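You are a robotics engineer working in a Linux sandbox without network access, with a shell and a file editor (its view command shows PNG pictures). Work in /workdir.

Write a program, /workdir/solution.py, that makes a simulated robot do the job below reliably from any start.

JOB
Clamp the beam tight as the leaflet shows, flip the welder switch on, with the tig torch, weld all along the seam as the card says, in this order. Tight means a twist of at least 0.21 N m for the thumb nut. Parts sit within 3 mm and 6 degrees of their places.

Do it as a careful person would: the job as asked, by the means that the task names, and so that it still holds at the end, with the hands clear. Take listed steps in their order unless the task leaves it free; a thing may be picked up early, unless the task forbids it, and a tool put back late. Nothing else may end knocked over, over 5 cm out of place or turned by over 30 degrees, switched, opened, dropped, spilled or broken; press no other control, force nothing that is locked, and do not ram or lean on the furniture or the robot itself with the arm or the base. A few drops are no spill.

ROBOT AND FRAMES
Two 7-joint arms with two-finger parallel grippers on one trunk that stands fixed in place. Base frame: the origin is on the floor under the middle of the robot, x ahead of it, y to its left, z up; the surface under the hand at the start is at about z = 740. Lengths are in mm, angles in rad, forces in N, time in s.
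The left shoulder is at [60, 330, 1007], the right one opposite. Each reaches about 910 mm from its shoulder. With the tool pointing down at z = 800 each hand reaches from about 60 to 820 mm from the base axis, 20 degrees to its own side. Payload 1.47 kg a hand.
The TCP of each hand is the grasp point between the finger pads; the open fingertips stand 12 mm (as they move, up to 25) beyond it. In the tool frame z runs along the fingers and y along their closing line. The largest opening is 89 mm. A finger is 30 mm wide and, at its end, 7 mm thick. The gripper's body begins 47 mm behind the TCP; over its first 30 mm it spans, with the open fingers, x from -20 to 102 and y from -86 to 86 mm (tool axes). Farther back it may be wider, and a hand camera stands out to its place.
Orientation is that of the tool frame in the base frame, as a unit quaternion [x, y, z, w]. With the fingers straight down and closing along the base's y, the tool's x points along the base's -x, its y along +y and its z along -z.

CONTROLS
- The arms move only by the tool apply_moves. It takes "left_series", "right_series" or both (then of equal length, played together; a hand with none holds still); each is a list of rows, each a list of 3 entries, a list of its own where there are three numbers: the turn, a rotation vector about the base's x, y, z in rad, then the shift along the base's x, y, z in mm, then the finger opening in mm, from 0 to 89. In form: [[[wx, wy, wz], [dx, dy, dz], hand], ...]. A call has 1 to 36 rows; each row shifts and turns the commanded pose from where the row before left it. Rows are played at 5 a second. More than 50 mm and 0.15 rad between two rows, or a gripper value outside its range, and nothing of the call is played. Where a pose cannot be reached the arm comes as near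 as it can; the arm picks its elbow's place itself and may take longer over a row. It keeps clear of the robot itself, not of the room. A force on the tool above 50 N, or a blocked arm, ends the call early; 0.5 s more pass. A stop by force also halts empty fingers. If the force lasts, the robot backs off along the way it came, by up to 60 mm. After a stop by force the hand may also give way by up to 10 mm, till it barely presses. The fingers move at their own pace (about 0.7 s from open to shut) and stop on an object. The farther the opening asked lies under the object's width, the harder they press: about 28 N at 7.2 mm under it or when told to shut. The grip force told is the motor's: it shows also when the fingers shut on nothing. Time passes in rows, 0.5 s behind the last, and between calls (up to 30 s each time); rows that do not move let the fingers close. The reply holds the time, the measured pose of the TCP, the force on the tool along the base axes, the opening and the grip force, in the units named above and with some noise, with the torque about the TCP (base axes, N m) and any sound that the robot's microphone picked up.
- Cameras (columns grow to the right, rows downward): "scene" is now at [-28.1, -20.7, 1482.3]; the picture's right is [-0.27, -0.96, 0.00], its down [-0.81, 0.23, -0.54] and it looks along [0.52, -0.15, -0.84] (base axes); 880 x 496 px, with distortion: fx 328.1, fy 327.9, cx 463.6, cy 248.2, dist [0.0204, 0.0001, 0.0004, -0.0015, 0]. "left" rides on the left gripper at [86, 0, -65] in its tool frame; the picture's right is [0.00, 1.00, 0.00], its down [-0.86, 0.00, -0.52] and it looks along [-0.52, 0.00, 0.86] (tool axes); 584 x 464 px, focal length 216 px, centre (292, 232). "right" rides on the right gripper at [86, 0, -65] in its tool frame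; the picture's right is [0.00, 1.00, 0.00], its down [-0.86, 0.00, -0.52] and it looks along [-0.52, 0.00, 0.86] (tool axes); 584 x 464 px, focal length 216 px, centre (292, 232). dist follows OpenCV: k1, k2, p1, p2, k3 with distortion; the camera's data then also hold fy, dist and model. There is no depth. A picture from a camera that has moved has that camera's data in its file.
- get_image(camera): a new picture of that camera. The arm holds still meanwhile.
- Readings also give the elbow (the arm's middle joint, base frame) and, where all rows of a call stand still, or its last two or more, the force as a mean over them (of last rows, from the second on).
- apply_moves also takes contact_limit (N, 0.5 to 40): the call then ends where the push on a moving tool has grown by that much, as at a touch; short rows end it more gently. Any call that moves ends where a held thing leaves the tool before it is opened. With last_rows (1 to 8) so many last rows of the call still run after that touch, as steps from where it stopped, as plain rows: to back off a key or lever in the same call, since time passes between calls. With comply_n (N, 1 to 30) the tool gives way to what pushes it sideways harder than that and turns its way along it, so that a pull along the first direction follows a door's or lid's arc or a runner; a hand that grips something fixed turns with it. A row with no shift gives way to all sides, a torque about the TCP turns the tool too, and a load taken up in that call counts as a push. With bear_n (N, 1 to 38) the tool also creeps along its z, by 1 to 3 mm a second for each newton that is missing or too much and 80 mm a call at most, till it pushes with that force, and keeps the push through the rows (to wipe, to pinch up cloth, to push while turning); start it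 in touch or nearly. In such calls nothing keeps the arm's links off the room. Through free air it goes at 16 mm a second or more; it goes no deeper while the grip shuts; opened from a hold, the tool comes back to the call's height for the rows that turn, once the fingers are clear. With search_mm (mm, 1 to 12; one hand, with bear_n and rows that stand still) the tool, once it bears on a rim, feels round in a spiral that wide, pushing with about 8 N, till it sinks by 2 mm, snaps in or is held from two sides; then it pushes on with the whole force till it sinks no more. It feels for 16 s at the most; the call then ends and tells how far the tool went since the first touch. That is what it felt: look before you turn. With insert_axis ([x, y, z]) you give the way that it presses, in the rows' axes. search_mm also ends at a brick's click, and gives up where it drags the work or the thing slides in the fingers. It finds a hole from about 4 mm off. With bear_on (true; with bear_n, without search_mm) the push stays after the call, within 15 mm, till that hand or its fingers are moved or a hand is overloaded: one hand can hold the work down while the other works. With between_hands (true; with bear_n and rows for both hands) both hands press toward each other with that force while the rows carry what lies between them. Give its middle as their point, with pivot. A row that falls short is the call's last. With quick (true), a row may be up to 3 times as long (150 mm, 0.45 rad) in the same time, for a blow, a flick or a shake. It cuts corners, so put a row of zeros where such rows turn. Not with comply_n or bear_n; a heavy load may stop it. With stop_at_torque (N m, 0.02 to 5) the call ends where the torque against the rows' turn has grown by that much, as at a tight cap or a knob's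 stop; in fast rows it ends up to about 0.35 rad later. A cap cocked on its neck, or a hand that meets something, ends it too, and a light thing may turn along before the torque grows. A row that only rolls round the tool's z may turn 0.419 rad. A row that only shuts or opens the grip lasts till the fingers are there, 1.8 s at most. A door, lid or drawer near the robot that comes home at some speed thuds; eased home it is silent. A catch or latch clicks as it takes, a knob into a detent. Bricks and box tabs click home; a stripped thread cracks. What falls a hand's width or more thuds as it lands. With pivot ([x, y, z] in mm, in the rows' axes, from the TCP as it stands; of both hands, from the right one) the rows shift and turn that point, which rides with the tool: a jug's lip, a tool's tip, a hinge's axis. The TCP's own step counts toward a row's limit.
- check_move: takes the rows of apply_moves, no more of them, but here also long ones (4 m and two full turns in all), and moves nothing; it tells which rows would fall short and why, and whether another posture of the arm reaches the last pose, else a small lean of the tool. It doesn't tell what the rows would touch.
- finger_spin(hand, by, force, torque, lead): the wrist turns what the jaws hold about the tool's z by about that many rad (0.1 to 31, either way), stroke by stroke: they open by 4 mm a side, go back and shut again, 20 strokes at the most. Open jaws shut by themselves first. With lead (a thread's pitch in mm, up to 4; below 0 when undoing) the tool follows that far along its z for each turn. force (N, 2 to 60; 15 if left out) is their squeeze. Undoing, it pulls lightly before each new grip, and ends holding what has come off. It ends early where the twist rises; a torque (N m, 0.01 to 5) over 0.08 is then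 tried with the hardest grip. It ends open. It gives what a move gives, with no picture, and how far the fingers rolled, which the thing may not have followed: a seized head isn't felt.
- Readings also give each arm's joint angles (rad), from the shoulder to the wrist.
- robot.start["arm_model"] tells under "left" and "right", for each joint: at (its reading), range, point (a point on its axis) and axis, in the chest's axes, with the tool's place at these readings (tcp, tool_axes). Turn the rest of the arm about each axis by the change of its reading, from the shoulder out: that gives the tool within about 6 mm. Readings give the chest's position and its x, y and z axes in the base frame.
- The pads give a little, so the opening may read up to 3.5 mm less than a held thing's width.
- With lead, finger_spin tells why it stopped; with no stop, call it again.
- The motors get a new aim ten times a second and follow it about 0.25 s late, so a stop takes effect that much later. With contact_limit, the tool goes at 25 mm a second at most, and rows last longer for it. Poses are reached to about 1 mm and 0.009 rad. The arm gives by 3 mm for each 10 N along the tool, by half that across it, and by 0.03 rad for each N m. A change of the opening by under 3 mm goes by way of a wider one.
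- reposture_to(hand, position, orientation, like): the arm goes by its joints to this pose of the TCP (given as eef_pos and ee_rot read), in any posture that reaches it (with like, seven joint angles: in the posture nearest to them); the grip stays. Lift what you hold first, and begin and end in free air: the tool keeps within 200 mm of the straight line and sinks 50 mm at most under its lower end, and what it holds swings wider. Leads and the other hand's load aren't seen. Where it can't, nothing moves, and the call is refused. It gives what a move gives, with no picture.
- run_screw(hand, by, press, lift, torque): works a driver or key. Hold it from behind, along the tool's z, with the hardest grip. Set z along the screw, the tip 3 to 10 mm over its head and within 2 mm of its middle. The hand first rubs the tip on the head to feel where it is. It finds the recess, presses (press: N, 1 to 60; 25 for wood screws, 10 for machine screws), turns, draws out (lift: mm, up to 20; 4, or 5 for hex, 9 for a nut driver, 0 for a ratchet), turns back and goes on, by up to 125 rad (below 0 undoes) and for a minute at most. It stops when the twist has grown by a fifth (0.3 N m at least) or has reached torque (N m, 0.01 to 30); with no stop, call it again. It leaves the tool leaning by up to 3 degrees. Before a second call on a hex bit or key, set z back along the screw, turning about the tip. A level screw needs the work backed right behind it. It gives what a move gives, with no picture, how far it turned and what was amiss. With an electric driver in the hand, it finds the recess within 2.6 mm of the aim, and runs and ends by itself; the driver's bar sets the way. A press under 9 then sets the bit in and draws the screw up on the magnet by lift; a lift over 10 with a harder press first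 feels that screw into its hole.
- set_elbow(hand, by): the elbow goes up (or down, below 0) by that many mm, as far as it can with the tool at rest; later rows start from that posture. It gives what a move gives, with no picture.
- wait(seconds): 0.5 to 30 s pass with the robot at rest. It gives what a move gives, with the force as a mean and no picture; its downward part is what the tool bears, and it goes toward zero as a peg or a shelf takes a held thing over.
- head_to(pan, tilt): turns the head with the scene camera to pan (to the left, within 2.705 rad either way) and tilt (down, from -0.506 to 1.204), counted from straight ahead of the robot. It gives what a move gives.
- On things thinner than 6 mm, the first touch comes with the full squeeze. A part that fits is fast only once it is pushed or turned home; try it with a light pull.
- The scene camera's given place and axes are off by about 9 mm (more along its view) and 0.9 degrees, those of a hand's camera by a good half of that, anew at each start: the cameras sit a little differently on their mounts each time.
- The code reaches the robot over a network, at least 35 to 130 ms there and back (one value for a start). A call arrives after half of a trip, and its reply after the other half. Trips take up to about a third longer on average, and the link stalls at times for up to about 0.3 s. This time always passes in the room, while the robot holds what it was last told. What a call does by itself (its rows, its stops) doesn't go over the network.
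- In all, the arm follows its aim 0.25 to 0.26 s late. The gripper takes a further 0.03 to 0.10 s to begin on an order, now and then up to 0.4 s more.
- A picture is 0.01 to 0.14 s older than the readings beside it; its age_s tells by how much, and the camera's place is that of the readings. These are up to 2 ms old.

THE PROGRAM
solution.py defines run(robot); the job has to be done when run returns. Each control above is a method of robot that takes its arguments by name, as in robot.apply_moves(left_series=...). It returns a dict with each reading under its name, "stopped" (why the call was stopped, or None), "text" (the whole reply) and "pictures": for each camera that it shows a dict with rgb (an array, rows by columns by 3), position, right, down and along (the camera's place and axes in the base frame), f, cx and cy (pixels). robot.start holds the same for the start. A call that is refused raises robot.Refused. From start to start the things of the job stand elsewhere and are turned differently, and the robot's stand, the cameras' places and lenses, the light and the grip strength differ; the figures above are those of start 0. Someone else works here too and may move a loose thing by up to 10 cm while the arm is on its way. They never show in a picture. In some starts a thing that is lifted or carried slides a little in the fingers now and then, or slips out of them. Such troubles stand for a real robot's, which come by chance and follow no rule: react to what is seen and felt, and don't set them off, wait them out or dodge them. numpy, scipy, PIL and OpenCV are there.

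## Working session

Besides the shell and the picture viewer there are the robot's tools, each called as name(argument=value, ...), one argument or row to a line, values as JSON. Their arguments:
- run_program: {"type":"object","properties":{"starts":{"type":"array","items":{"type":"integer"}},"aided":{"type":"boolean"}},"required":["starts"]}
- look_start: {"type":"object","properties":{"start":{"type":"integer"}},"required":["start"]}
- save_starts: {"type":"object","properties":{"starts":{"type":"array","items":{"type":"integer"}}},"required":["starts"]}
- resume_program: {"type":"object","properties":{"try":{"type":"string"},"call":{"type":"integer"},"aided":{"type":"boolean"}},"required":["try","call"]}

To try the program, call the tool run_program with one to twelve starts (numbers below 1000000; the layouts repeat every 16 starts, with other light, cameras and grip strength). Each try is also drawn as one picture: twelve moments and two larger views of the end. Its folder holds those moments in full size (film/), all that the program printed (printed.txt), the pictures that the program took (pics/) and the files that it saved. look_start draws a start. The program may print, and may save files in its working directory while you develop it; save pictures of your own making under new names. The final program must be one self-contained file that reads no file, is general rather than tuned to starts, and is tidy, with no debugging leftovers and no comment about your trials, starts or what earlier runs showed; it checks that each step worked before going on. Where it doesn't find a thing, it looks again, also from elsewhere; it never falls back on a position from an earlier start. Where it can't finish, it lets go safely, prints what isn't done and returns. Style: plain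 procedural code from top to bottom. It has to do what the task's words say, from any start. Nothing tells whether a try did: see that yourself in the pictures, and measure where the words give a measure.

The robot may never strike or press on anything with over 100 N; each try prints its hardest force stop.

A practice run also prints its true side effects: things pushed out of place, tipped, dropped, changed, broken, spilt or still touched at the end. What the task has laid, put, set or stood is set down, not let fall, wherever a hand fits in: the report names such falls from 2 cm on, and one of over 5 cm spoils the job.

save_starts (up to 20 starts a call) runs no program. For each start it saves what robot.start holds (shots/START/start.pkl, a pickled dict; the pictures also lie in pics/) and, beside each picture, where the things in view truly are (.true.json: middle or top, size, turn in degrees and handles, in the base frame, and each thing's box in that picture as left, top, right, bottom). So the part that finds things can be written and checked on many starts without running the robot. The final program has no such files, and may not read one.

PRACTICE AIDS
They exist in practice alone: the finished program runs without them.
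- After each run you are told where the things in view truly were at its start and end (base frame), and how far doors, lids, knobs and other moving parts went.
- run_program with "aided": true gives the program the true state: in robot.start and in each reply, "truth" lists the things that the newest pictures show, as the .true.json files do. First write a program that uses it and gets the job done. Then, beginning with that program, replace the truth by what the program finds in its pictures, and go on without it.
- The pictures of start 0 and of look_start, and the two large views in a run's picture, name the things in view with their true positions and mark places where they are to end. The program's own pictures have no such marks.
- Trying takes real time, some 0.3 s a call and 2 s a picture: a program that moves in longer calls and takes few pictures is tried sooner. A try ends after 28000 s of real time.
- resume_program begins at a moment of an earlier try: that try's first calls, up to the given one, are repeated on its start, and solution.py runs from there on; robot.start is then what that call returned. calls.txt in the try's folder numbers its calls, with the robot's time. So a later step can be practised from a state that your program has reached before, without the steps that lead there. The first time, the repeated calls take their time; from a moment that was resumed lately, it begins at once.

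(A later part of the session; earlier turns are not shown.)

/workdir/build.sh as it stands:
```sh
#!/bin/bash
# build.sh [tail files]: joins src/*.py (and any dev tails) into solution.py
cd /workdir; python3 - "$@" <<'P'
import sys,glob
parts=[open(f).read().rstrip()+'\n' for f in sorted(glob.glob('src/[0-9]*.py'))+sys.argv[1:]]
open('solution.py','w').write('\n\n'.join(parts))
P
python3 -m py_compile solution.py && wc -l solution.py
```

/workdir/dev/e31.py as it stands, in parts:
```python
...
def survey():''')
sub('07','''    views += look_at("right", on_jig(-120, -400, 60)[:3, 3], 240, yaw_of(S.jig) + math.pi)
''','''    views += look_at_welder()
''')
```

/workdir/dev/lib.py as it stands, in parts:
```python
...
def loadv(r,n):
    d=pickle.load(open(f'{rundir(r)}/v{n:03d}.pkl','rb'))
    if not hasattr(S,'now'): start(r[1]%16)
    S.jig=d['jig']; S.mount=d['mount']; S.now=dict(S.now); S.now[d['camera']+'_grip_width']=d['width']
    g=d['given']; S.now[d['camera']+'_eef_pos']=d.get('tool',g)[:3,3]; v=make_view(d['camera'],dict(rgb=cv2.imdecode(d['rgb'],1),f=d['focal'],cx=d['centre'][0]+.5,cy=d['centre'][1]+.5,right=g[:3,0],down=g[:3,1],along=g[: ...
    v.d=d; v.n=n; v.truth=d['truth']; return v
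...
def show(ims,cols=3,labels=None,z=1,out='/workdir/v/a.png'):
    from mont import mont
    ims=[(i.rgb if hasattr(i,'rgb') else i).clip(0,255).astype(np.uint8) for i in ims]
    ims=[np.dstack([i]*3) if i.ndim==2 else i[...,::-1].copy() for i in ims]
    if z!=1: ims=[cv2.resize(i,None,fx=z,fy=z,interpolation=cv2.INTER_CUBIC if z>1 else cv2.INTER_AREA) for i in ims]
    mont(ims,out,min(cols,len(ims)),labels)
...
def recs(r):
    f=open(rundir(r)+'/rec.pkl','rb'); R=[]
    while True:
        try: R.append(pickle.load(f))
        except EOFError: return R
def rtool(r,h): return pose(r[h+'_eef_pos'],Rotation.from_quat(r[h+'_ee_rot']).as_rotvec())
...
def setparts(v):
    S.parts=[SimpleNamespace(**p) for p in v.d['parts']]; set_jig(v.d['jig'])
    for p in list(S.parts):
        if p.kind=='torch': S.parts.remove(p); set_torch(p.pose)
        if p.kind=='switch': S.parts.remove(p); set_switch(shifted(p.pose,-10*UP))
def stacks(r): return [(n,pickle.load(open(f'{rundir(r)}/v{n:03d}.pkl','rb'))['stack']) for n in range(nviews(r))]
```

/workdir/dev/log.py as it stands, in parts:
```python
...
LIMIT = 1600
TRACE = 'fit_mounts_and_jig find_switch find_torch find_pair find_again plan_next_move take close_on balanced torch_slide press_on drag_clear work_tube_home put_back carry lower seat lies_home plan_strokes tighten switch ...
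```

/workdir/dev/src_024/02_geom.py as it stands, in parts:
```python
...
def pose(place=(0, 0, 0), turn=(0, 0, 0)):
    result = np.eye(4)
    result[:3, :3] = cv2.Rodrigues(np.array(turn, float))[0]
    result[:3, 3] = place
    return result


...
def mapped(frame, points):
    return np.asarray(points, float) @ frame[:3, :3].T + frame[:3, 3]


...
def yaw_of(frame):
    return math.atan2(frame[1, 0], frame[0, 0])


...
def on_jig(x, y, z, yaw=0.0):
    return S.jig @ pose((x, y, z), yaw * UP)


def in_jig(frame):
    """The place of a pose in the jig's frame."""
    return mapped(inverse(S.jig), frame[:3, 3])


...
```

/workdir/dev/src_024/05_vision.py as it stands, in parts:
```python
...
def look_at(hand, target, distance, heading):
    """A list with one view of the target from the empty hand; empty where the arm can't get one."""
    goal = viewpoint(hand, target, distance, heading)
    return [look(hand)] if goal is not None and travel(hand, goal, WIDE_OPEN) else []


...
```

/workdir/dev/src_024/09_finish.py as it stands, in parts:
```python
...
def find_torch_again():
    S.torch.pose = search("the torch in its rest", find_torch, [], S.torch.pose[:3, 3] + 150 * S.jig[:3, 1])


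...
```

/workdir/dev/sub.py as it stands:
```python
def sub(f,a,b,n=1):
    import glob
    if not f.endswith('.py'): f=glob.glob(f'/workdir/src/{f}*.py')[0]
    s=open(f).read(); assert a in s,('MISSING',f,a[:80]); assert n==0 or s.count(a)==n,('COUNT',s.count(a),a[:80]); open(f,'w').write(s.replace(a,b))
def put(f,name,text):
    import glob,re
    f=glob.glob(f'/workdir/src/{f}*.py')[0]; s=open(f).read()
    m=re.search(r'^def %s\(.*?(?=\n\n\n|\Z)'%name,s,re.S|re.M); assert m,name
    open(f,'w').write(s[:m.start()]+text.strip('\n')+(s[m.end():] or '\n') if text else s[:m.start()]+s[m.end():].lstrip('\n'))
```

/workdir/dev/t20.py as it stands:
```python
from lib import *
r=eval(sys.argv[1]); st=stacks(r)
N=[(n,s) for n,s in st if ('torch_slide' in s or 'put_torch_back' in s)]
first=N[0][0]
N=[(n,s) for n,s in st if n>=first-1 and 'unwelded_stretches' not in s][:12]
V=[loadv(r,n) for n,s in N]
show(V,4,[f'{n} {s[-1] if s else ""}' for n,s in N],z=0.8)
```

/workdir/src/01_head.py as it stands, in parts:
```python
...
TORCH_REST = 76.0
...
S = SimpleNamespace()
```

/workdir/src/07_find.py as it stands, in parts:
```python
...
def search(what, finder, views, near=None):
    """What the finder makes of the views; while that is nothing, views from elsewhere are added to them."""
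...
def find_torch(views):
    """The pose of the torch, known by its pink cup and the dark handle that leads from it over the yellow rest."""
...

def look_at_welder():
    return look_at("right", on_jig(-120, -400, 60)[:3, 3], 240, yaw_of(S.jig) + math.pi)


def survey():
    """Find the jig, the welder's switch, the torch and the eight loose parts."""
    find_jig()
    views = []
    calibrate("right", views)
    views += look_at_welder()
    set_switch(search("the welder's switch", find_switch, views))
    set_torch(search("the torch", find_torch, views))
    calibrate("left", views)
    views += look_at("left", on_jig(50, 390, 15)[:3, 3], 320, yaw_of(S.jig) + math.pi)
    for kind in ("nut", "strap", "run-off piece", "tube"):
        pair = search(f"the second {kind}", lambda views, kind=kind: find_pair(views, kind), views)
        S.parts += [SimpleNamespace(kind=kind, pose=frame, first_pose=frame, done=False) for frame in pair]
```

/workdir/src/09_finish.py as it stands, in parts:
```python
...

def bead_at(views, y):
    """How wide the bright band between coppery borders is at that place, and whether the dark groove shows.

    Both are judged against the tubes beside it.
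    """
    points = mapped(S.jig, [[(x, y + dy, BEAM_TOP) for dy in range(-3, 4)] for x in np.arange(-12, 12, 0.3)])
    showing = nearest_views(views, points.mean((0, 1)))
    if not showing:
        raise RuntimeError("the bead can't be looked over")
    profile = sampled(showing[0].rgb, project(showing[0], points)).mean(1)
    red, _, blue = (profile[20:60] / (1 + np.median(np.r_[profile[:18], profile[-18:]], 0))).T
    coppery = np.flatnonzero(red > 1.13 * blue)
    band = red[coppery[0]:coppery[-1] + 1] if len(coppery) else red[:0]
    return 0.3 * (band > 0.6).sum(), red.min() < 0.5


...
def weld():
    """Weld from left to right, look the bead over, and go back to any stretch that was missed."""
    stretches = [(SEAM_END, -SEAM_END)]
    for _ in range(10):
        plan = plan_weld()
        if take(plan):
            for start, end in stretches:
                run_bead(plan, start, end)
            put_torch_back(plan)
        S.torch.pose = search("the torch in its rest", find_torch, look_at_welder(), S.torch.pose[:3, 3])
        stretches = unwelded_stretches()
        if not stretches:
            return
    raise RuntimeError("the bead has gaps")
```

```bash
cd /workdir/dev; cat > t28.py <<'E'
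from lib import *
r=(25,222); n=[n for n,s in stacks(r) if 'unwelded_stretches' in s][0]
V=[loadv(r,k) for k in list(range(3,10))+[n,n+1]]
print([None if find_torch([v]) is None else v.n for v in V])
show(V,5,[str(v.n) for v in V],z=.62)
E
python3 t28.py; grep -n "def calibrate" -A22 ../src/06_jig.py; grep -n "def viewpoint" -A26 ../src/04_plan.py
```

```text
[3, None, None, 6, None, None, None, 48, None]
97:def calibrate(hand, views):
98-    """Add views of this hand's half of the jig from all round, which fix the jig's pose and the camera's seat."""
99-    side, quarter = SIDE[hand], SIDE[hand] * math.pi / 2
100-    first = ((0, 190, 240, 0), (-70, 290, 290, -quarter), (0, 165, 135, -quarter),
101-             (130 * side, 60, 310, math.pi), (0, 60, 240, quarter), (0, 165, 135, quarter))
102-    further = ((0, 200, 260, math.pi), (0, 80, 260, 0), (0, 160, 300, quarter))
103-    for stations in (first, further):
104-        for x, y, distance, heading in stations:
105-            views += look_at(hand, on_jig(x, side * y, 20)[:3, 3], distance, yaw_of(S.jig) + heading)
106-        if sum(view.camera == hand for view in views) >= 4 and fit_mounts_and_jig(views) < 0.4:
107-            return
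108-    raise RuntimeError(f"the {hand} camera's pictures of the jig don't agree")
197:def viewpoint(hand, target, distance, heading):
198-    """A pose the arm can take from which its camera has the target well in view, or None."""
199-    upright = pose(turn=heading * UP) @ FINGERS_DOWN
200-    eye = target - distance * np.array([0.26 * math.cos(heading), 0.26 * math.sin(heading), -0.966])
201-    upright[:3, 3] = eye - upright[:3, :3] @ CAMERA_ON_TOOL[:3, 3]
202-    angle = bearing(hand, target)
203-    inward = np.array([math.sin(angle), -math.cos(angle), 0])
204-    changes = np.array(list(itertools.product(np.arange(-0.3, 0.8, 0.1), (0, -0.4, 0.4, -0.8, 0.8))))
205-    options = [turned(turned(upright, spin * UP, target), lean * inward, target) for lean, spin in changes]
206-    costs = pose_costs(hand, options, WIDE_OPEN, obstacles(), 45) + np.abs(changes) @ [2, 1]
207-    return options[costs.argmin()] if costs.min() < 6 else None
```

View /workdir/v/a.png

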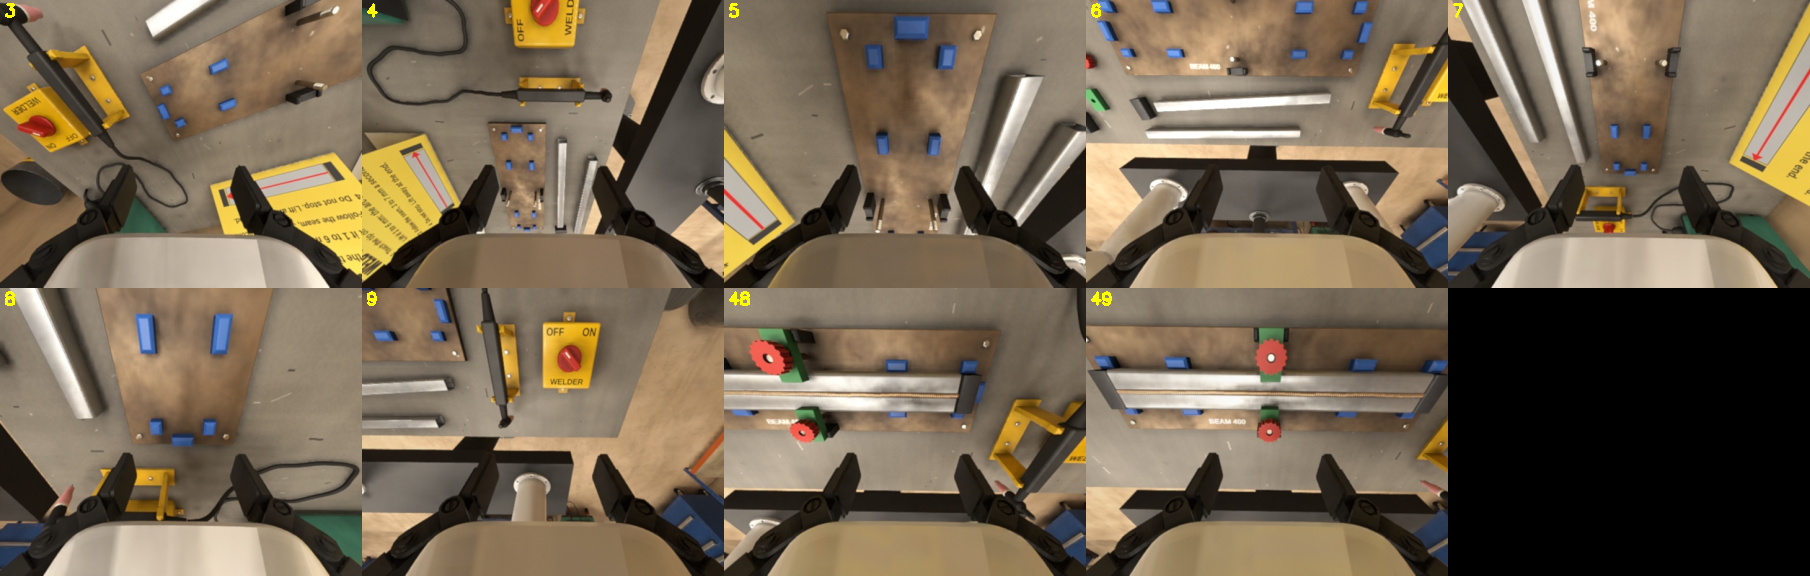

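```bash
cd /workdir/dev; cat > e32.py <<'E'
from sub import *
put('07','look_at_welder','')
sub('07','''    views += look_at_welder()
''','''    views += look_at("right", on_jig(-120, -400, 60)[:3, 3], 240, yaw_of(S.jig) + math.pi)
''')
sub('09','''        S.torch.pose = search("the torch in its rest", find_torch, look_at_welder(), S.torch.pose[:3, 3])
''','''        find_torch_again(plan.hand)
''')
sub('09','''def bead_at(''','''def find_torch_again(hand):
    """See how the torch lies in its rest, from both sides, since from above its head hides the cup."""
    views = []
    for side in (160, -170):
        views += look_at(hand, mapped(S.torch.pose, (40, side, -TORCH_REST)), 275, yaw_of(S.jig) + math.pi)
    S.torch.pose = search("the torch in its rest", find_torch, views)


def bead_at(''')
E
python3 e32.py; sed -i 's/ work_tube_home / work_tube_home find_torch_again /' log.py
cat > cut.py <<'E'
_run_bead = run_bead
CUTS = [115, -43]
def run_bead(plan, start, end):
    _run_bead(plan, start, CUTS.pop(0) if CUTS else end)
E
cd ..; ./build.sh dev/cut.py dev/log.py
```

```text
1771 solution.py
```

run_program(
  starts=[400,401,403,405,411,412,413,414],
)

```text
start 400: the program ran to its end; ended at 844 s after 491 calls; force stops 0; side effects: none; picture: runs/027_start400/film.png
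truly, at the start (base frame, mm): long box tube middle [343.0, -246.0, 752.0], turned -88.0 degrees; run-off piece middle [309.0, 52.0, 752.0], turned -35.0 degrees; clamp strap middle [584.0, 103.0, 747.0], turned -168.0 degrees; long box tube middle [416.0, -294.0, 752.0], turned 89.0 degrees; run-off piece middle [615.0, 285.0, 752.0], turned -124.0 degrees; clamp strap middle [355.0, 271.0, 747.0], turned 71.0 degrees; thumb nut middle [346.0, 122.0, 748.0], turned 21.0 degrees; thumb nut middle [496.0, 119.0, 748.0], turned 22.0 degrees; welder switch middle [450.0, -660.0, 791.0], turned to 0.0 degrees (shut 0.0, open 90.0); tig torch middle [424.0, -545.0, 804.0], turned 0.0 degrees; beam jig middle [515.0, -220.0, 772.0], turned -90.0 degrees; tig lead middle [675.0, -576.0, 755.0]
truly, at the end (base frame, mm): long box tube middle [528.0, -219.0, 764.0], turned -90.0 degrees; run-off piece middle [516.0, -433.0, 764.0], turned 0.0 degrees; clamp strap middle [556.0, -219.0, 784.0], turned 90.0 degrees; long box tube middle [502.0, -220.0, 764.0], turned 90.0 degrees; run-off piece middle [515.0, -6.0, 764.0], turned 180.0 degrees; clamp strap middle [473.0, -219.0, 784.0], turned 90.0 degrees; thumb nut middle [473.0, -220.0, 799.0], turned -32.0 degrees; thumb nut middle [557.0, -220.0, 799.0], turned -9.0 degrees; welder switch middle [450.0, -660.0, 791.0], turned to 90.0 degrees (shut 0.0, open 90.0); tig torch middle [425.0, -546.0, 804.0], turned 0.0 degrees; beam jig middle [515.0, -220.0, 772.0], turned -90.0 degrees; brass bush middle [420.0, 680.0, 747.0], turned -90.0 degrees
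truly, parts that move: welder switch turns from 0 (shut) to 90 (open) degrees: 0 at the start, 0 to 90 on the way, 90 at the end
The beam is clamped tight, the welder is on and the seam is welded.
END robot time 844.3 calls 491 views 68 real 1363 wall 00:23:11

start 401: the program ran to its end; ended at 791 s after 442 calls; force stops 0; side effects: none; picture: runs/027_start401/film.png
truly, at the start (base frame, mm): long box tube middle [273.0, 175.0, 752.0], turned -91.0 degrees; run-off piece middle [352.0, 465.0, 752.0], turned -64.0 degrees; clamp strap middle [344.0, 576.0, 747.0], turned -122.0 degrees; long box tube middle [331.0, 206.0, 752.0], turned -87.0 degrees; run-off piece middle [308.0, 691.0, 752.0], turned 109.0 degrees; clamp strap middle [582.0, 717.0, 747.0], turned -119.0 degrees; thumb nut middle [457.0, 540.0, 748.0], turned -122.0 degrees; thumb nut middle [618.0, 469.0, 748.0], turned 167.0 degrees; welder switch middle [400.0, -210.0, 791.0], turned to 0.0 degrees (shut 0.0, open 90.0); tig torch middle [374.0, -95.0, 804.0], turned 0.0 degrees; beam jig middle [465.0, 230.0, 772.0], turned -90.0 degrees; tig lead middle [624.0, -126.0, 755.0]
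truly, at the end (base frame, mm): long box tube middle [452.0, 230.0, 764.0], turned -90.0 degrees; run-off piece middle [466.0, 16.0, 764.0], turned 0.0 degrees; clamp strap middle [508.0, 230.0, 784.0], turned -90.0 degrees; long box tube middle [478.0, 231.0, 764.0], turned -90.0 degrees; run-off piece middle [466.0, 444.0, 764.0], turned 180.0 degrees; clamp strap middle [423.0, 230.0, 784.0], turned -90.0 degrees; thumb nut middle [423.0, 230.0, 799.0], turned -169.0 degrees; thumb nut middle [507.0, 230.0, 799.0], turned 132.0 degrees; welder switch middle [400.0, -210.0, 791.0], turned to 90.0 degrees (shut 0.0, open 90.0); tig torch middle [373.0, -94.0, 804.0], turned 0.0 degrees; beam jig middle [465.0, 230.0, 772.0], turned -90.0 degrees
truly, parts that move: welder switch turns from 0 (shut) to 90 (open) degrees: 0 at the start, 0 to 90 on the way, 90 at the end
The beam is clamped tight, the welder is on and the seam is welded.
END robot time 791.3 calls 442 views 63 real 1311 wall 00:22:20

start 403: the program ran to its end; ended at 852 s after 489 calls; force stops 0; side effects: none; picture: runs/027_start403/film.png
truly, at the start (base frame, mm): long box tube middle [445.0, 58.0, 752.0], turned 89.0 degrees; run-off piece middle [672.0, 522.0, 752.0], turned 73.0 degrees; clamp strap middle [608.0, 450.0, 747.0], turned -126.0 degrees; long box tube middle [533.0, 73.0, 752.0], turned -83.0 degrees; run-off piece middle [539.0, 313.0, 752.0], turned 162.0 degrees; clamp strap middle [476.0, 566.0, 747.0], turned -144.0 degrees; thumb nut middle [470.0, 379.0, 748.0], turned 7.0 degrees; thumb nut middle [564.0, 535.0, 748.0], turned 113.0 degrees; welder switch middle [600.0, -310.0, 791.0], turned to 0.0 degrees (shut 0.0, open 90.0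); tig torch middle [574.0, -195.0, 804.0], turned 0.0 degrees; beam jig middle [665.0, 130.0, 772.0], turned -90.0 degrees
truly, at the end (base frame, mm): long box tube middle [652.0, 131.0, 764.0], turned 90.0 degrees; run-off piece middle [665.0, 344.0, 764.0], turned 0.0 degrees; clamp strap middle [707.0, 130.0, 784.0], turned -90.0 degrees; long box tube middle [678.0, 131.0, 764.0], turned -90.0 degrees; run-off piece middle [664.0, -83.0, 764.0], turned 0.0 degrees; clamp strap middle [624.0, 130.0, 784.0], turned -90.0 degrees; thumb nut middle [707.0, 130.0, 799.0], turned -28.0 degrees; thumb nut middle [623.0, 130.0, 799.0], turned 83.0 degrees; welder switch middle [600.0, -310.0, 791.0], turned to 90.0 degrees (shut 0.0, open 90.0); tig torch middle [577.0, -194.0, 804.0], turned 0.0 degrees; beam jig middle [665.0, 130.0, 772.0], turned -90.0 degrees
truly, parts that move: welder switch turns from 0 (shut) to 90 (open) degrees: 0 at the start, 0 to 90 on the way, 90 at the end
The beam is clamped tight, the welder is on and the seam is welded.
END robot time 852.3 calls 489 views 67 real 1295 wall 00:22:52

start 405: the program ran to its end; ended at 809 s after 468 calls; force stops 0; side effects: none; picture: runs/027_start405/film.png
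truly, at the start (base frame, mm): long box tube middle [274.0, 31.0, 752.0], turned -98.0 degrees; run-off piece middle [582.0, 352.0, 752.0], turned 175.0 degrees; clamp strap middle [398.0, 354.0, 747.0], turned 11.0 degrees; long box tube middle [360.0, 30.0, 752.0], turned 92.0 degrees; run-off piece middle [486.0, 343.0, 752.0], turned 155.0 degrees; clamp strap middle [307.0, 367.0, 747.0], turned -109.0 degrees; thumb nut middle [564.0, 517.0, 748.0], turned 64.0 degrees; thumb nut middle [550.0, 421.0, 748.0], turned 40.0 degrees; welder switch middle [400.0, -410.0, 791.0], turned to 0.0 degrees (shut 0.0, open 90.0); tig torch middle [374.0, -295.0, 804.0], turned 0.0 degrees; beam jig middle [465.0, 30.0, 772.0], turned -90.0 degrees; tig lead middle [625.0, -326.0, 755.0]
truly, at the end (base frame, mm): long box tube middle [478.0, 31.0, 764.0], turned -90.0 degrees; run-off piece middle [465.0, 244.0, 764.0], turned -180.0 degrees; clamp strap middle [507.0, 30.0, 784.0], turned 90.0 degrees; long box tube middle [453.0, 31.0, 764.0], turned 90.0 degrees; run-off piece middle [465.0, -183.0, 764.0], turned -180.0 degrees; clamp strap middle [424.0, 30.0, 784.0], turned -90.0 degrees; thumb nut middle [423.0, 30.0, 799.0], turned 18.0 degrees; thumb nut middle [507.0, 30.0, 799.0], turned 10.0 degrees; welder switch middle [400.0, -410.0, 791.0], turned to 90.0 degrees (shut 0.0, open 90.0); tig torch middle [376.0, -295.0, 804.0], turned 0.0 degrees; beam jig middle [465.0, 30.0, 772.0], turned -90.0 degrees
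truly, parts that move: welder switch turns from 0 (shut) to 90 (open) degrees: 0 at the start, 0 to 90 on the way, 90 at the end
The beam is clamped tight, the welder is on and the seam is welded.
END robot time 809.2 calls 468 views 66 real 1235 wall 00:21:54

start 411: the program ran to its end; ended at 640 s after 382 calls; force stops 0; side effects: none; picture: runs/027_start411/film.png
truly, at the start (base frame, mm): long box tube middle [702.0, 121.0, 752.0], turned 90.0 degrees; run-off piece middle [375.0, 178.0, 752.0], turned 78.0 degrees; clamp strap middle [366.0, 405.0, 747.0], turned 90.0 degrees; long box tube middle [437.0, 144.0, 752.0], turned -93.0 degrees; run-off piece middle [396.0, 514.0, 752.0], turned 120.0 degrees; clamp strap middle [473.0, 479.0, 747.0], turned 76.0 degrees; thumb nut middle [467.0, 575.0, 748.0], turned -46.0 degrees; thumb nut middle [590.0, 436.0, 748.0], turned 118.0 degrees; welder switch middle [500.0, -310.0, 791.0], turned to 0.0 degrees (shut 0.0, open 90.0); tig torch middle [474.0, -195.0, 804.0], turned 0.0 degrees; beam jig middle [565.0, 130.0, 772.0], turned -90.0 degrees
truly, at the end (base frame, mm): long box tube middle [578.0, 131.0, 764.0], turned 90.0 degrees; run-off piece middle [565.0, -83.0, 764.0], turned 0.0 degrees; clamp strap middle [523.0, 130.0, 784.0], turned 90.0 degrees; long box tube middle [553.0, 130.0, 764.0], turned -90.0 degrees; run-off piece middle [565.0, 344.0, 764.0], turned -180.0 degrees; clamp strap middle [607.0, 131.0, 784.0], turned 90.0 degrees; thumb nut middle [523.0, 130.0, 799.0], turned -79.0 degrees; thumb nut middle [607.0, 130.0, 799.0], turned 86.0 degrees; welder switch middle [500.0, -310.0, 791.0], turned to 90.0 degrees (shut 0.0, open 90.0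); tig torch middle [473.0, -152.0, 750.0], turned -1.0 degrees; beam jig middle [565.0, 130.0, 772.0], turned -90.0 degrees
truly, parts that move: welder switch turns from 0 (shut) to 90 (open) degrees: 0 at the start, 0 to 90 on the way, 90 at the end
Stopped because the torch in its rest can't be found. Not done: welding the seam.
END robot time 639.5 calls 382 views 48 real 871 wall 00:15:50

start 412: the program ran to its end; ended at 1185 s after 645 calls; force stops 0; side effects: none; picture: runs/027_start412/film.png
truly, at the start (base frame, mm): long box tube middle [588.0, -12.0, 752.0], turned 88.0 degrees; run-off piece middle [877.0, 198.0, 752.0], turned -51.0 degrees; clamp strap middle [698.0, 326.0, 747.0], turned -79.0 degrees; long box tube middle [648.0, 27.0, 752.0], turned -89.0 degrees; run-off piece middle [563.0, 380.0, 752.0], turned 138.0 degrees; clamp strap middle [580.0, 233.0, 747.0], turned -136.0 degrees; thumb nut middle [770.0, 317.0, 748.0], turned 113.0 degrees; thumb nut middle [616.0, 483.0, 748.0], turned 53.0 degrees; welder switch middle [700.0, -410.0, 791.0], turned to 0.0 degrees (shut 0.0, open 90.0); tig torch middle [674.0, -295.0, 804.0], turned 0.0 degrees; beam jig middle [765.0, 30.0, 772.0], turned -90.0 degrees
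truly, at the end (base frame, mm): long box tube middle [753.0, 31.0, 764.0], turned 90.0 degrees; run-off piece middle [765.0, 244.0, 764.0], turned 0.0 degrees; clamp strap middle [724.0, 30.0, 784.0], turned -90.0 degrees; long box tube middle [778.0, 31.0, 764.0], turned -90.0 degrees; run-off piece middle [766.0, -183.0, 764.0], turned 0.0 degrees; clamp strap middle [808.0, 30.0, 784.0], turned 90.0 degrees; thumb nut middle [807.0, 30.0, 799.0], turned 93.0 degrees; thumb nut middle [723.0, 30.0, 799.0], turned 20.0 degrees; welder switch middle [700.0, -410.0, 791.0], turned to 89.9 degrees (shut 0.0, open 90.0); tig torch middle [675.0, -296.0, 804.0], turned 0.0 degrees; beam jig middle [765.0, 30.0, 772.0], turned -90.0 degrees
truly, parts that move: welder switch turns from 0 (shut) to 90 (open) degrees: 0 at the start, 0 to 90 on the way, 89.9 at the end
The beam is clamped tight, the welder is on and the seam is welded.
END robot time 1184.8 calls 645 views 67 real 1747 wall 00:29:37

start 413: the program ran to its end; ended at 815 s after 457 calls; force stops 0; side effects: none; picture: runs/027_start413/film.png
truly, at the start (base frame, mm): long box tube middle [317.0, -187.0, 752.0], turned -89.0 degrees; run-off piece middle [368.0, 173.0, 752.0], turned 177.0 degrees; clamp strap middle [380.0, 372.0, 747.0], turned 68.0 degrees; long box tube middle [390.0, -164.0, 752.0], turned -90.0 degrees; run-off piece middle [589.0, 253.0, 752.0], turned -67.0 degrees; clamp strap middle [648.0, -22.0, 747.0], turned 12.0 degrees; thumb nut middle [601.0, 324.0, 748.0], turned 131.0 degrees; thumb nut middle [486.0, 372.0, 748.0], turned -53.0 degrees; welder switch middle [450.0, -560.0, 791.0], turned to 0.0 degrees (shut 0.0, open 90.0);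 tig torch middle [424.0, -445.0, 804.0], turned 0.0 degrees; beam jig middle [515.0, -120.0, 772.0], turned -90.0 degrees
truly, at the end (base frame, mm): long box tube middle [502.0, -119.0, 764.0], turned -90.0 degrees; run-off piece middle [516.0, -333.0, 764.0], turned -180.0 degrees; clamp strap middle [473.0, -121.0, 784.0], turned 90.0 degrees; long box tube middle [528.0, -119.0, 764.0], turned -90.0 degrees; run-off piece middle [515.0, 94.0, 764.0], turned 0.0 degrees; clamp strap middle [558.0, -120.0, 784.0], turned 90.0 degrees; thumb nut middle [557.0, -120.0, 799.0], turned 98.0 degrees; thumb nut middle [473.0, -120.0, 799.0], turned -85.0 degrees; welder switch middle [450.0, -560.0, 791.0], turned to 90.0 degrees (shut 0.0, open 90.0); tig torch middle [424.0, -444.0, 804.0], turned 0.0 degrees; beam jig middle [515.0, -120.0, 772.0], turned -90.0 degrees; lock cap middle [355.0, 740.0, 748.0], turned -90.0 degrees; brass bush middle [420.0, 780.0, 747.0], turned -90.0 degrees
truly, parts that move: welder switch turns from 0 (shut) to 90 (open) degrees: 0 at the start, 0 to 90 on the way, 90 at the end
The beam is clamped tight, the welder is on and the seam is welded.
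END robot time 815.4 calls 457 views 64 real 1266 wall 00:21:34

start 414: the program ran to its end; ended at 727 s after 424 calls; force stops 0; side effects: none; picture: runs/027_start414/film.png
truly, at the start (base frame, mm): long box tube middle [307.0, 86.0, 752.0], turned -89.0 degrees; run-off piece middle [332.0, 442.0, 752.0], turned -2.0 degrees; clamp strap middle [511.0, 416.0, 747.0], turned 105.0 degrees; long box tube middle [389.0, 31.0, 752.0], turned -86.0 degrees; run-off piece middle [370.0, 270.0, 752.0], turned 7.0 degrees; clamp strap middle [388.0, 381.0, 747.0], turned 94.0 degrees; thumb nut middle [469.0, 349.0, 748.0], turned -33.0 degrees; thumb nut middle [641.0, 369.0, 748.0], turned -132.0 degrees; welder switch middle [450.0, -410.0, 791.0], turned to 0.0 degrees (shut 0.0, open 90.0); tig torch middle [424.0, -295.0, 804.0], turned 0.0 degrees; beam jig middle [515.0, 30.0, 772.0], turned -90.0 degrees
truly, at the end (base frame, mm): long box tube middle [503.0, 31.0, 764.0], turned -90.0 degrees; run-off piece middle [515.0, 244.0, 764.0], turned 0.0 degrees; clamp strap middle [558.0, 31.0, 784.0], turned 90.0 degrees; long box tube middle [528.0, 31.0, 764.0], turned -90.0 degrees; run-off piece middle [516.0, -183.0, 764.0], turned 0.0 degrees; clamp strap middle [472.0, 30.0, 784.0], turned 90.0 degrees; thumb nut middle [557.0, 30.0, 799.0], turned -65.0 degrees; thumb nut middle [473.0, 30.0, 799.0], turned -165.0 degrees; welder switch middle [450.0, -410.0, 791.0], turned to 90.0 degrees (shut 0.0, open 90.0); tig torch middle [422.0, -294.0, 804.0], turned 0.0 degrees; beam jig middle [515.0, 30.0, 772.0], turned -90.0 degrees
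truly, parts that move: welder switch turns from 0 (shut) to 90 (open) degrees: 0 at the start, 0 to 90 on the way, 90 at the end
The beam is clamped tight, the welder is on and the seam is welded.
END robot time 727.4 calls 424 views 61 real 1106 wall 00:19:44
```

```bash
cd /workdir; dev/tw 027; awk '/plan_weld/{f=1} f' runs/027_start411/log.txt | cut -c1-230 | head -40; cd dev; python3 t20.py '(27,411)'
```

```text
400/ TTrue  s-0.5,-0. s-0.5,-5.6 z106.5 s-0.5,-5.6 s-0.25,-5.2 z91.3 F<-75.8 -325.1|-180.0>  FNone  U[[120 -200]]  TTrue  s-1.25,-0. s-1.5,-0.3 z102.1 s-1.25,-0.7 s-1.,-0. z86. FNone  FNone  FNone  FNone  F<-76.4 -325.4|179.7>  FNone (cpu 1.6) U[[-50 -200]]  TTrue  s0.,-0. s-0.5,-0.3 z101.7 s-0.5,-0. s0.,-0. z85.6 F<-75.5 -325.7|179.9>  FNone  U[]  
401/ TTrue  s0.25,-0. s0.5,-4.4 z105.6 s0.25,-3.6 s0.75,-7.3 z92.9 F<-77.5 -323.9|180.0>  FNone  U[[110 -200]]  TTrue  s0.5,-0. s0.25,-0.3 z102.4 s0.75,-1.0 s0.5,-3.6 z89.2 F<-79.3 -324.0|179.9>  FNone  U[[40 30] [-50 -200]]  TTrue  s0.75,-0. s0.75,-0. z100.6 s0.75,-0. s0.75,-0. z101.1 s1.,-0. s0.75,-0. z85.1 F<-77.5 -324.0|-179.9>  FNone  U[]  
403/ TTrue  s-1.,-0. s-1.,-0. z100.5 s-1.,-0. s-1.25,-0. z89.3 F<-74.6 -324.0|-179.8>  FNone  U[[120 -200]]  TTrue  s1.25,-0. s0.75,-0.5 z111.7 s0.75,-0.5 s1.25,-0. z93.9 FNone  FNone  FNone  FNone  F<-75.3 -324.3|179.7>  FNone (cpu 2.1) U[[-40 -200]]  TTrue  s0.25,-0. s0.5,-0. z104.9 s0.5,-0. s0.75,-0. z88.8 F<-74.1 -324.2|180.0>  FNone  U[]  
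405/ TTrue  s-0.25,-0. s-0.25,-0.3 z100.4 s-0.5,-0. s-0.25,-0. z84.5 F<-76.4 -323.6|-179.9>  FNone  U[[110 -200]]  TTrue  s-0.25,-1.4 s-0.5,-1.4 z103.7 s0.,-2.5 s-0.25,-1.4 z86.7 FNone  FNone  FNone  FNone  FNone  F<-75.3 -325.1|179.7>  FNone (cpu 2.4) U[[10 -200]]  TTrue  s1.25,-0. s2.5,-2.1 z102. s1.5,-1.0 s1.75,-0.7 z86.1 F<-74.7 -324.8|-179.8>  FNone  U[]  
411/ TTrue  s-0.75,-0. s-0.25,-0. z95.7 s-0.25,-0. s-1.5,-14.8 z122.6 FNone  FNone  FNone  FNone  FNone  FNone  FNone  FNone  FNone  FNone  FNone  
412/ TTrue  s0.,-0. s0.,-0. z98.7 s0.,-0. s0.,-0. z88.1 FNone  FNone  FNone  FNone  F<-75.4 -325.7|-180.0>  FNone (cpu 1.8) U[[120 -200]]  TTrue  s0.25,-0. s0.25,-0. z100.6 s0.25,-0. s0.25,-0. z87.4 F<-75.6 -326.1|179.9>  FNone  U[[-40 -200]]  TTrue  s0.75,-1.1 s0.75,-1.4 z104.5 s0.25,-0.8 s0.25,-0.8 z89.3 F<-76.8 -326.0|-180.0>  FNone  U[]  
413/ TTrue  s-0.25,-0. s0.,-1.0 z102.3 s-0.5,-0. s-0.25,-0. z86.1 F<-76.2 -324.5|-179.8>  FNone  U[[120 -200]]  TTrue  s0.25,-0. s0.,-0. z101. s0.,-0. s0.25,-0. z85.3 F<-75.9 -323.9|-179.9>  FNone  U[[-50 -200]]  TTrue  s-2.25,-0. s-2.25,-0.7 z104.3 s-2.25,-0.7 s-2.,-0.3 z86.6 F<-76.7 -324.2|-179.8>  FNone  U[]  
414/ TTrue  s-0.75,-0. s-0.75,-0.7 z102.8 s-1.,-0. s-0.5,-0. z86.5 F<-77.2 -325.4|179.9>  FNone  U[[120 -200]]  TTrue  s-0.25,-0. s-0.5,-0. z101.8 s-0.5,-0. s-0.25,-0. z85.5 F<-77.5 -324.6|179.7>  FNone  U[[-50 -200]]  TTrue  s-0.25,-0. s0.,-5.2 z107. s-0.25,-4.8 s0.,-4.8 z100.8 F<-79.2 -324.5|-179.8>  FNone  U[]  
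 515.9  plan_weld -> {right 1.11} 
 523.6   close_on {right 1.11} -> True 
 523.6  take {right 1.11} -> True 
 524.7   torch_slide V32 <-4.7 0.0 13.6|0.0 0.0 -20.0> -> [-0.75  0.   -0.  ] 
 529.9   carry {right 1.11} <0.4 86.4 91.7|90.0 -5.0 -0.0> -> True 
 531.0   torch_slide V33 <-4.7 0.0 13.6|0.0 0.0 -20.0> -> [-0.25  0.   -0.  ] 
 537.1   #314 ['stopped in row 21 (right hand): CONTACT'] F [0.0, -0.7, -0.3] T [-0.02, -0.01, 0.1] w 19.8 at [ 0.77 80.94 95.7 ]
 554.2  run_bead {right 1.11} 200.00 -200.00 -> None 
 555.2   torch_slide V34 <-4.7 0.0 13.6|0.0 0.0 -20.0> -> [-0.25  0.   -0.  ] 
 559.9   carry {right 1.11} <-77.6 -325.0 76.0|179.8 0.0 0.0> -> True 
 561.0   torch_slide V35 <-4.7 0.0 13.6|0.0 0.0 -20.0> -> [ -1.5    0.   -14.88] 
 562.1   #323 ['stopped in row 2 (right hand): CONTACT'] F [0.5, -1.1, 0.6] T [0.07, 0.0, -0.01] w 0.0 at [ -70.73 -310.46  122.6 ]
 567.9  put_torch_back {right 1.11} -> None 
 575.1   find_torch [V36 V37] -> None 
 584.9   find_torch [V36 V37 V38] -> None 
 589.5   find_torch [V36 V37 V38 V39] -> None 
 594.3   find_torch [V36 V37 V38 V39 V40] -> None 
 600.6   find_torch [V36 V37 V38 V39 V40 V41] -> None 
 605.1   find_torch [V36 V37 V38 V39 V40 V41 V42] -> None 
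 612.1   find_torch [V36 V37 V38 V39 V40 V41 V42 V43] -> None 
 618.5   find_torch [V36 V37 V38 V39 V40 V41 V42 V43 V44] -> None 
 625.3   find_torch [V36 V37 V38 V39 V40 V41 V42 V43 V44 ..] -> None 
 630.2   find_torch [V36 V37 V38 V39 V40 V41 V42 V43 V44 ..] -> None 
 634.9   find_torch [V36 V37 V38 V39 V40 V41 V42 V43 V44 ..] -> None 
```

View /workdir/v/a.png

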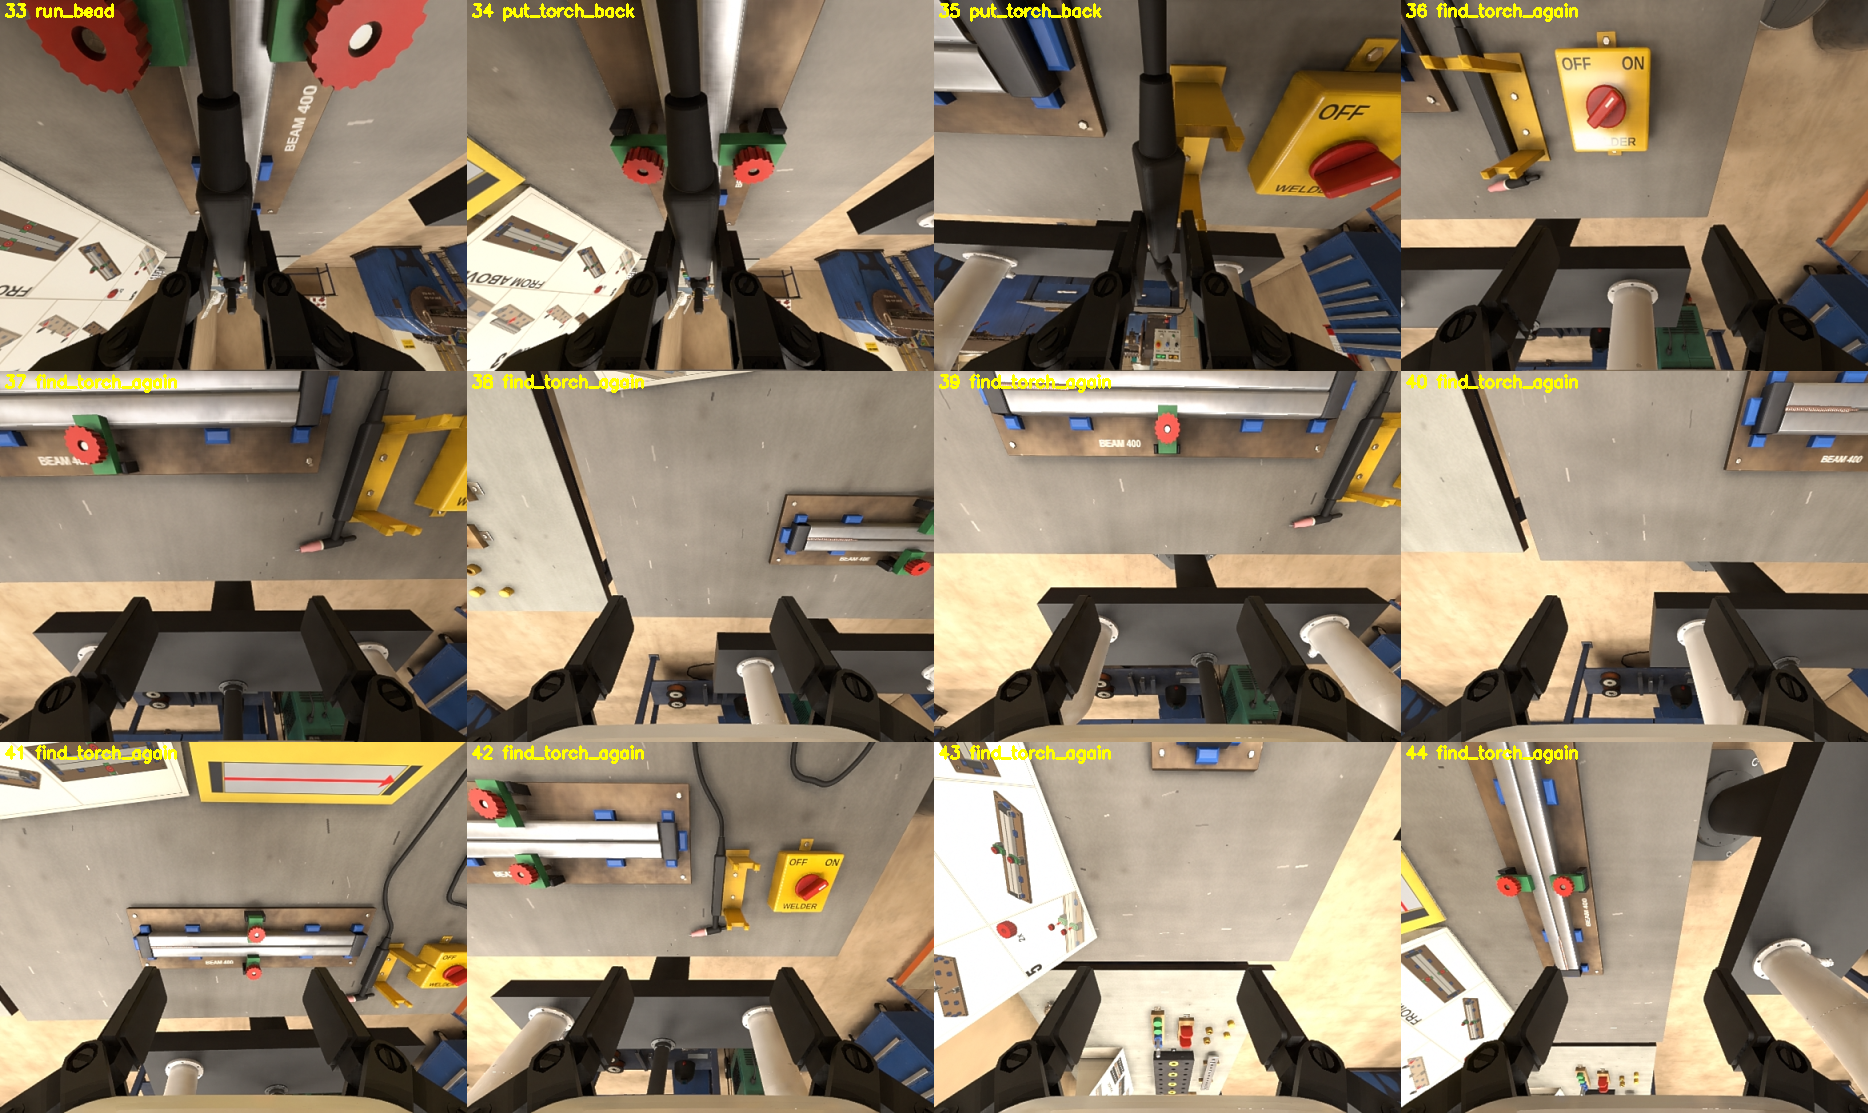

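```bash
cd /workdir/dev; cat > t29.py <<'E'
from lib import *
r=(27,411); v=loadv(r,35); setparts(v)
for x in recs(r):
    if 553<x['r']['time']<569:
        R=x['r']; print(x['n'],x['name'],x['stack'][-1:],R['time'],in_jig(rtool(R,'right')),'aim before',in_jig(x['aim']['right']),R['right_grip_width'],R['right_grip_force'],R['right_wrist_force'],R['right_wrist_torque'],R['stopped'],np.array(R['right_joint angles']))
        if x['name']=='apply_moves':
            p=in_jig(x['aim']['right'])
            for w in x['k']['right_series']: p=p+w[1]; print('     ',p,np.array(w[0]))
E
python3 t29.py | head -50; grep -n "def way_between" -A22 ../src/04_plan.py;  grep -n "def room_round" -A14 ../src/04_plan.py; grep -n "def points_of" -A10 ../src/04_plan.py
```

```text
315 apply_moves ['run_bead'] 553.4 [  0.97  -2.66 130.8 ] aim before [ 0.31 80.88 95.7 ] 19.8 28.3 [0.9, -0.2, -1.3] [-0.01, -0.02, 0.02] None [0.65 0.65 0.01 1.51 0.48 0.77 1.91]
      [  0.4   80.82 101.19] [ 0. -0.  0.]
      [  0.41  72.43 101.41] [-0. -0. -0.]
      [  0.41  61.79 101.69] [-0. -0.  0.]
      [  0.42  51.15 101.96] [-0. -0. -0.]
      [  0.42  40.51 102.24] [-0. -0.  0.]
      [  0.43  29.87 102.52] [-0. -0. -0.]
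      [  0.44  19.23 102.79] [-0. -0.  0.]
      [  0.44   8.59 103.07] [-0. -0.  0.]
      [  0.45  -2.05 103.34] [-0. -0. -0.]
      [  0.45  -2.05 128.34] [0. 0. 0.]
316 apply_moves ['run_bead'] 554.2 [  0.87  -2.66 130.4 ] aim before [  0.97  -2.66 130.8 ] 19.8 27.8 [-0.1, -0.2, -1.5] [0.0, -0.03, 0.02] None [0.65 0.65 0.01 1.51 0.48 0.77 1.91]
131:def way_between(hand, start, end):
132-    """Poses from start to end that turn the hand the way round that its wrist allows."""
133-    (lean_a, heading_a), (lean_b, heading_b) = lean_and_heading(start), lean_and_heading(end)
134-    rolls = postures(hand, [start, end])[0][:, 6]
135-    rolls[0] = joints(hand)[6] + wrapped(rolls[0] - joints(hand)[6])
136-    rough = np.diff(winding(hand, np.array([start, end]), rolls))[0]
137-    spin = rough + wrapped(heading_b - heading_a - rough)
138-    shift = end[:3, 3] - start[:3, 3]
139-    count = max(1, math.ceil(length(shift) / 30), math.ceil((abs(spin) + length(lean_b - lean_a)) / 0.135))
140-    return [pose(start[:3, 3] + share * shift, lean_a + share * (lean_b - lean_a))
141-            @ pose(turn=(heading_a + share * spin) * UP) @ FINGERS_DOWN for share in np.arange(1, count + 1) / count]
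142-
143-
144-def raised(hand, frame, height):
145-    """The pose lifted to at least that height over the bench, and drawn in as far as the arm needs."""
146-    lifted = shifted(frame, max(0, S.jig[2, 3] + height - frame[2, 3]) * UP)
147-    angle = bearing(hand, frame[:3, 3])
148-    pulls = np.arange(0, 120, 8)
149-    options = [shifted(lifted, -pull * np.array([math.cos(angle), math.sin(angle), 0])) for pull in pulls]
150-    return options[np.argmin(postures(hand, options)[1] + pulls / 10)]
151-
152-
153-# ---------------------------------------------------------------- longer moves
95:def room_round(kind, frame, points):
96-    """The least distance between a thing at that pose and the points."""
97-    local = mapped(inverse(frame), points)
98-    return min(gap_to_box(local, middle - size / 2, middle + size / 2) for middle, size in body(kind))
99-
100-
101-def off_bench(goals, opening):
102-    """Whether the hand at each pose comes from above and keeps off the bench; only the fingertips may come close."""
103-    low, high = hand_boxes(opening)
104-    low[:, 1] = -high[:, 1]
105-    upward = np.array(goals)[:, None, 2]
106-    heights = upward[..., 3] + np.minimum(low * upward[..., :3], high * upward[..., :3]).sum(2) - S.jig[2, 3]
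107-    return (heights > [0, 3, 6, 6, 6, 6]).all(1) & (upward[:, 0, 2] < -0.55)
108-
109-
73:def points_of(part):
74-    return np.concatenate([filled_box(part.pose @ pose(middle), size) for middle, size in body(part.kind)])
75-
76-
77-def obstacles(ignored=None):
78-    """Points of everything on the bench but the given part."""
79-    return np.concatenate(list(S.fixtures.values()) + [points_of(part) for part in S.parts if part is not ignored])
80-
81-
82-def gap_to_box(points, low, high):
83-    outside = np.maximum(low - points, points - high)Traceback (most recent call last):
  File "/workdir/dev/t29.py", line 8, in <module>
    for w in x['k']['right_series']: p=p+w[1]; print('     ',p,np.array(w[0]))
             ~~~~~~^^^^^^^^^^^^^^^^
KeyError: 'right_series'
```

```bash
cd /workdir/dev; sed -i "s/x\['k'\]\['right_series'\]/x['k'].get('right_series',[])/; s/553</555</" t29.py; python3 t29.py; sed -n 318,335p ../runs/027_start411/calls.txt | cut -c1-200 | head -0
```

```text
317 wait ['put_torch_back'] 555.2 [  0.87  -2.66 130.4 ] aim before [  0.97  -2.66 130.8 ] 19.8 27.8 [0.4, -0.6, -1.2] [-0.05, 0.0, 0.03] None [0.65 0.65 0.01 1.51 0.48 0.77 1.91]
319 apply_moves ['carry'] 556.1 [  0.87  -2.66 130.4 ] aim before [  0.97  -2.66 130.8 ] 19.8 27.9 [-1.1, 0.2, -1.7] [-0.01, 0.02, 0.02] None [0.65 0.65 0.01 1.51 0.48 0.77 1.91]
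      [  0.97  -2.66 130.8 ] [0. 0. 0.]
320 apply_moves ['carry'] 559.9 [ -72.32 -304.52  118.7 ] aim before [  0.94  -2.66 130.68] 21.9 27.8 [1.0, 25.2, 5.5] [1.02, -0.07, 0.11] None [0.23 0.33 0.07 1.91 0.11 1.21 0.21]
      [ -3.65 -22.81 130.8 ] [-0.03 -0.02  0.09]
      [ -8.27 -42.96 150.07] [-0.02 -0.01  0.1 ]
      [-12.89 -63.11 150.49] [-0.02 -0.01  0.1 ]
      [-17.5  -83.26 150.91] [-0.02 -0.01  0.1 ]
      [ -22.12 -103.41  150.91] [-0.02 -0.01  0.1 ]
      [ -26.74 -123.56  150.91] [-0.01 -0.    0.1 ]
      [ -31.35 -143.71  115.33] [-0.01 -0.    0.1 ]
      [ -35.97 -163.85  112.75] [-0.01  0.    0.1 ]
      [ -40.59 -184.    110.18] [-0.01  0.    0.1 ]
      [ -45.2  -204.15  107.6 ] [-0.01  0.01  0.1 ]
      [ -49.82 -224.3   105.02] [-0.    0.01  0.1 ]
      [ -54.44 -244.45  102.44] [-0.    0.01  0.1 ]
      [ -59.06 -264.6   106.71] [0.   0.01 0.1 ]
      [ -63.67 -284.75  113.13] [0.   0.02 0.1 ]
      [ -68.29 -304.9   113.55] [0.   0.02 0.1 ]
      [ -72.91 -325.05  113.55] [0.01 0.02 0.1 ]
321 wait ['put_torch_back'] 561.0 [ -72.52 -305.52  119.8 ] aim before [ -72.86 -318.86  115.1 ] 22.7 27.8 [0.1, 23.8, 7.5] [1.0, -0.1, 0.15] None [0.23 0.33 0.06 1.91 0.11 1.22 0.21]
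323 apply_moves ['put_torch_back'] 562.1 [ -70.92 -310.42  122.6 ] aim before [ -72.86 -318.86  115.1 ] 0.0 23.2 [0.5, -1.1, 0.6] [0.07, 0.0, -0.01] stopped in row 2 (right hand): the force on the tool changed by as much as was asked; the commanded pose now lies on the row's line, as far along as the tool got [0.23 0.32 0.06 1.91 0.11 1.22 0.2 ]
      [ -73.6  -321.93  118.76] [-0.01  0.   -0.  ]
      [ -74.35 -325.    122.43] [-0.01  0.   -0.  ]
324 apply_moves ['put_torch_back'] 565.6 [ -72.62 -308.32   91.6 ] aim before [ -70.92 -310.42  122.6 ] 0.0 22.9 [1.0, 0.0, 0.2] [0.02, 0.01, -0.01] None [0.23 0.37 0.06 1.94 0.11 1.15 0.2 ]
      [ -70.92 -310.42  120.6 ] [0. 0. 0.]
      [ -70.92 -310.42  118.6 ] [0. 0. 0.]
      [ -70.92 -310.42  116.6 ] [0. 0. 0.]
      [ -70.92 -310.42  114.6 ] [0. 0. 0.]
      [ -70.92 -310.42  112.6 ] [0. 0. 0.]
      [ -70.92 -310.42  110.6 ] [0. 0. 0.]
      [ -70.92 -310.42  108.6 ] [0. 0. 0.]
      [ -70.92 -310.42  106.6 ] [0. 0. 0.]
      [ -70.92 -310.42  104.6 ] [0. 0. 0.]
      [ -70.92 -310.42  102.6 ] [0. 0. 0.]
      [ -70.92 -310.42  100.6 ] [0. 0. 0.]
      [ -70.92 -310.42   98.6 ] [0. 0. 0.]
      [ -70.92 -310.42   96.6 ] [0. 0. 0.]
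      [ -70.92 -310.42   94.6 ] [0. 0. 0.]
      [ -70.92 -310.42   92.6 ] [0. 0. 0.]
325 apply_moves ['put_torch_back'] 566.6 [ -72.62 -308.32   91.6 ] aim before [ -71.43 -309.79   92.3 ] 26.6 0.0 [-0.1, -0.3, 0.8] [0.04, 0.0, 0.0] None [0.23 0.37 0.06 1.94 0.11 1.15 0.2 ]
      [ -71.43 -309.79   92.3 ] [0. 0. 0.]
326 apply_moves ['put_torch_back'] 567.9 [ -54.42 -309.93  142.8 ] aim before [ -71.43 -309.79   92.3 ] 26.6 0.0 [0.3, 0.3, 0.0] [-0.01, -0.01, 0.0] None [0.22 0.35 0.05 1.81 0.1  1.3  0.21]
      [ -66.98 -310.16  105.3 ] [0. 0. 0.]
      [ -62.53 -310.54  118.31] [0. 0. 0.]
      [ -58.08 -310.91  131.31] [0. 0. 0.]
      [ -53.62 -311.28  144.32] [0. 0. 0.]
```

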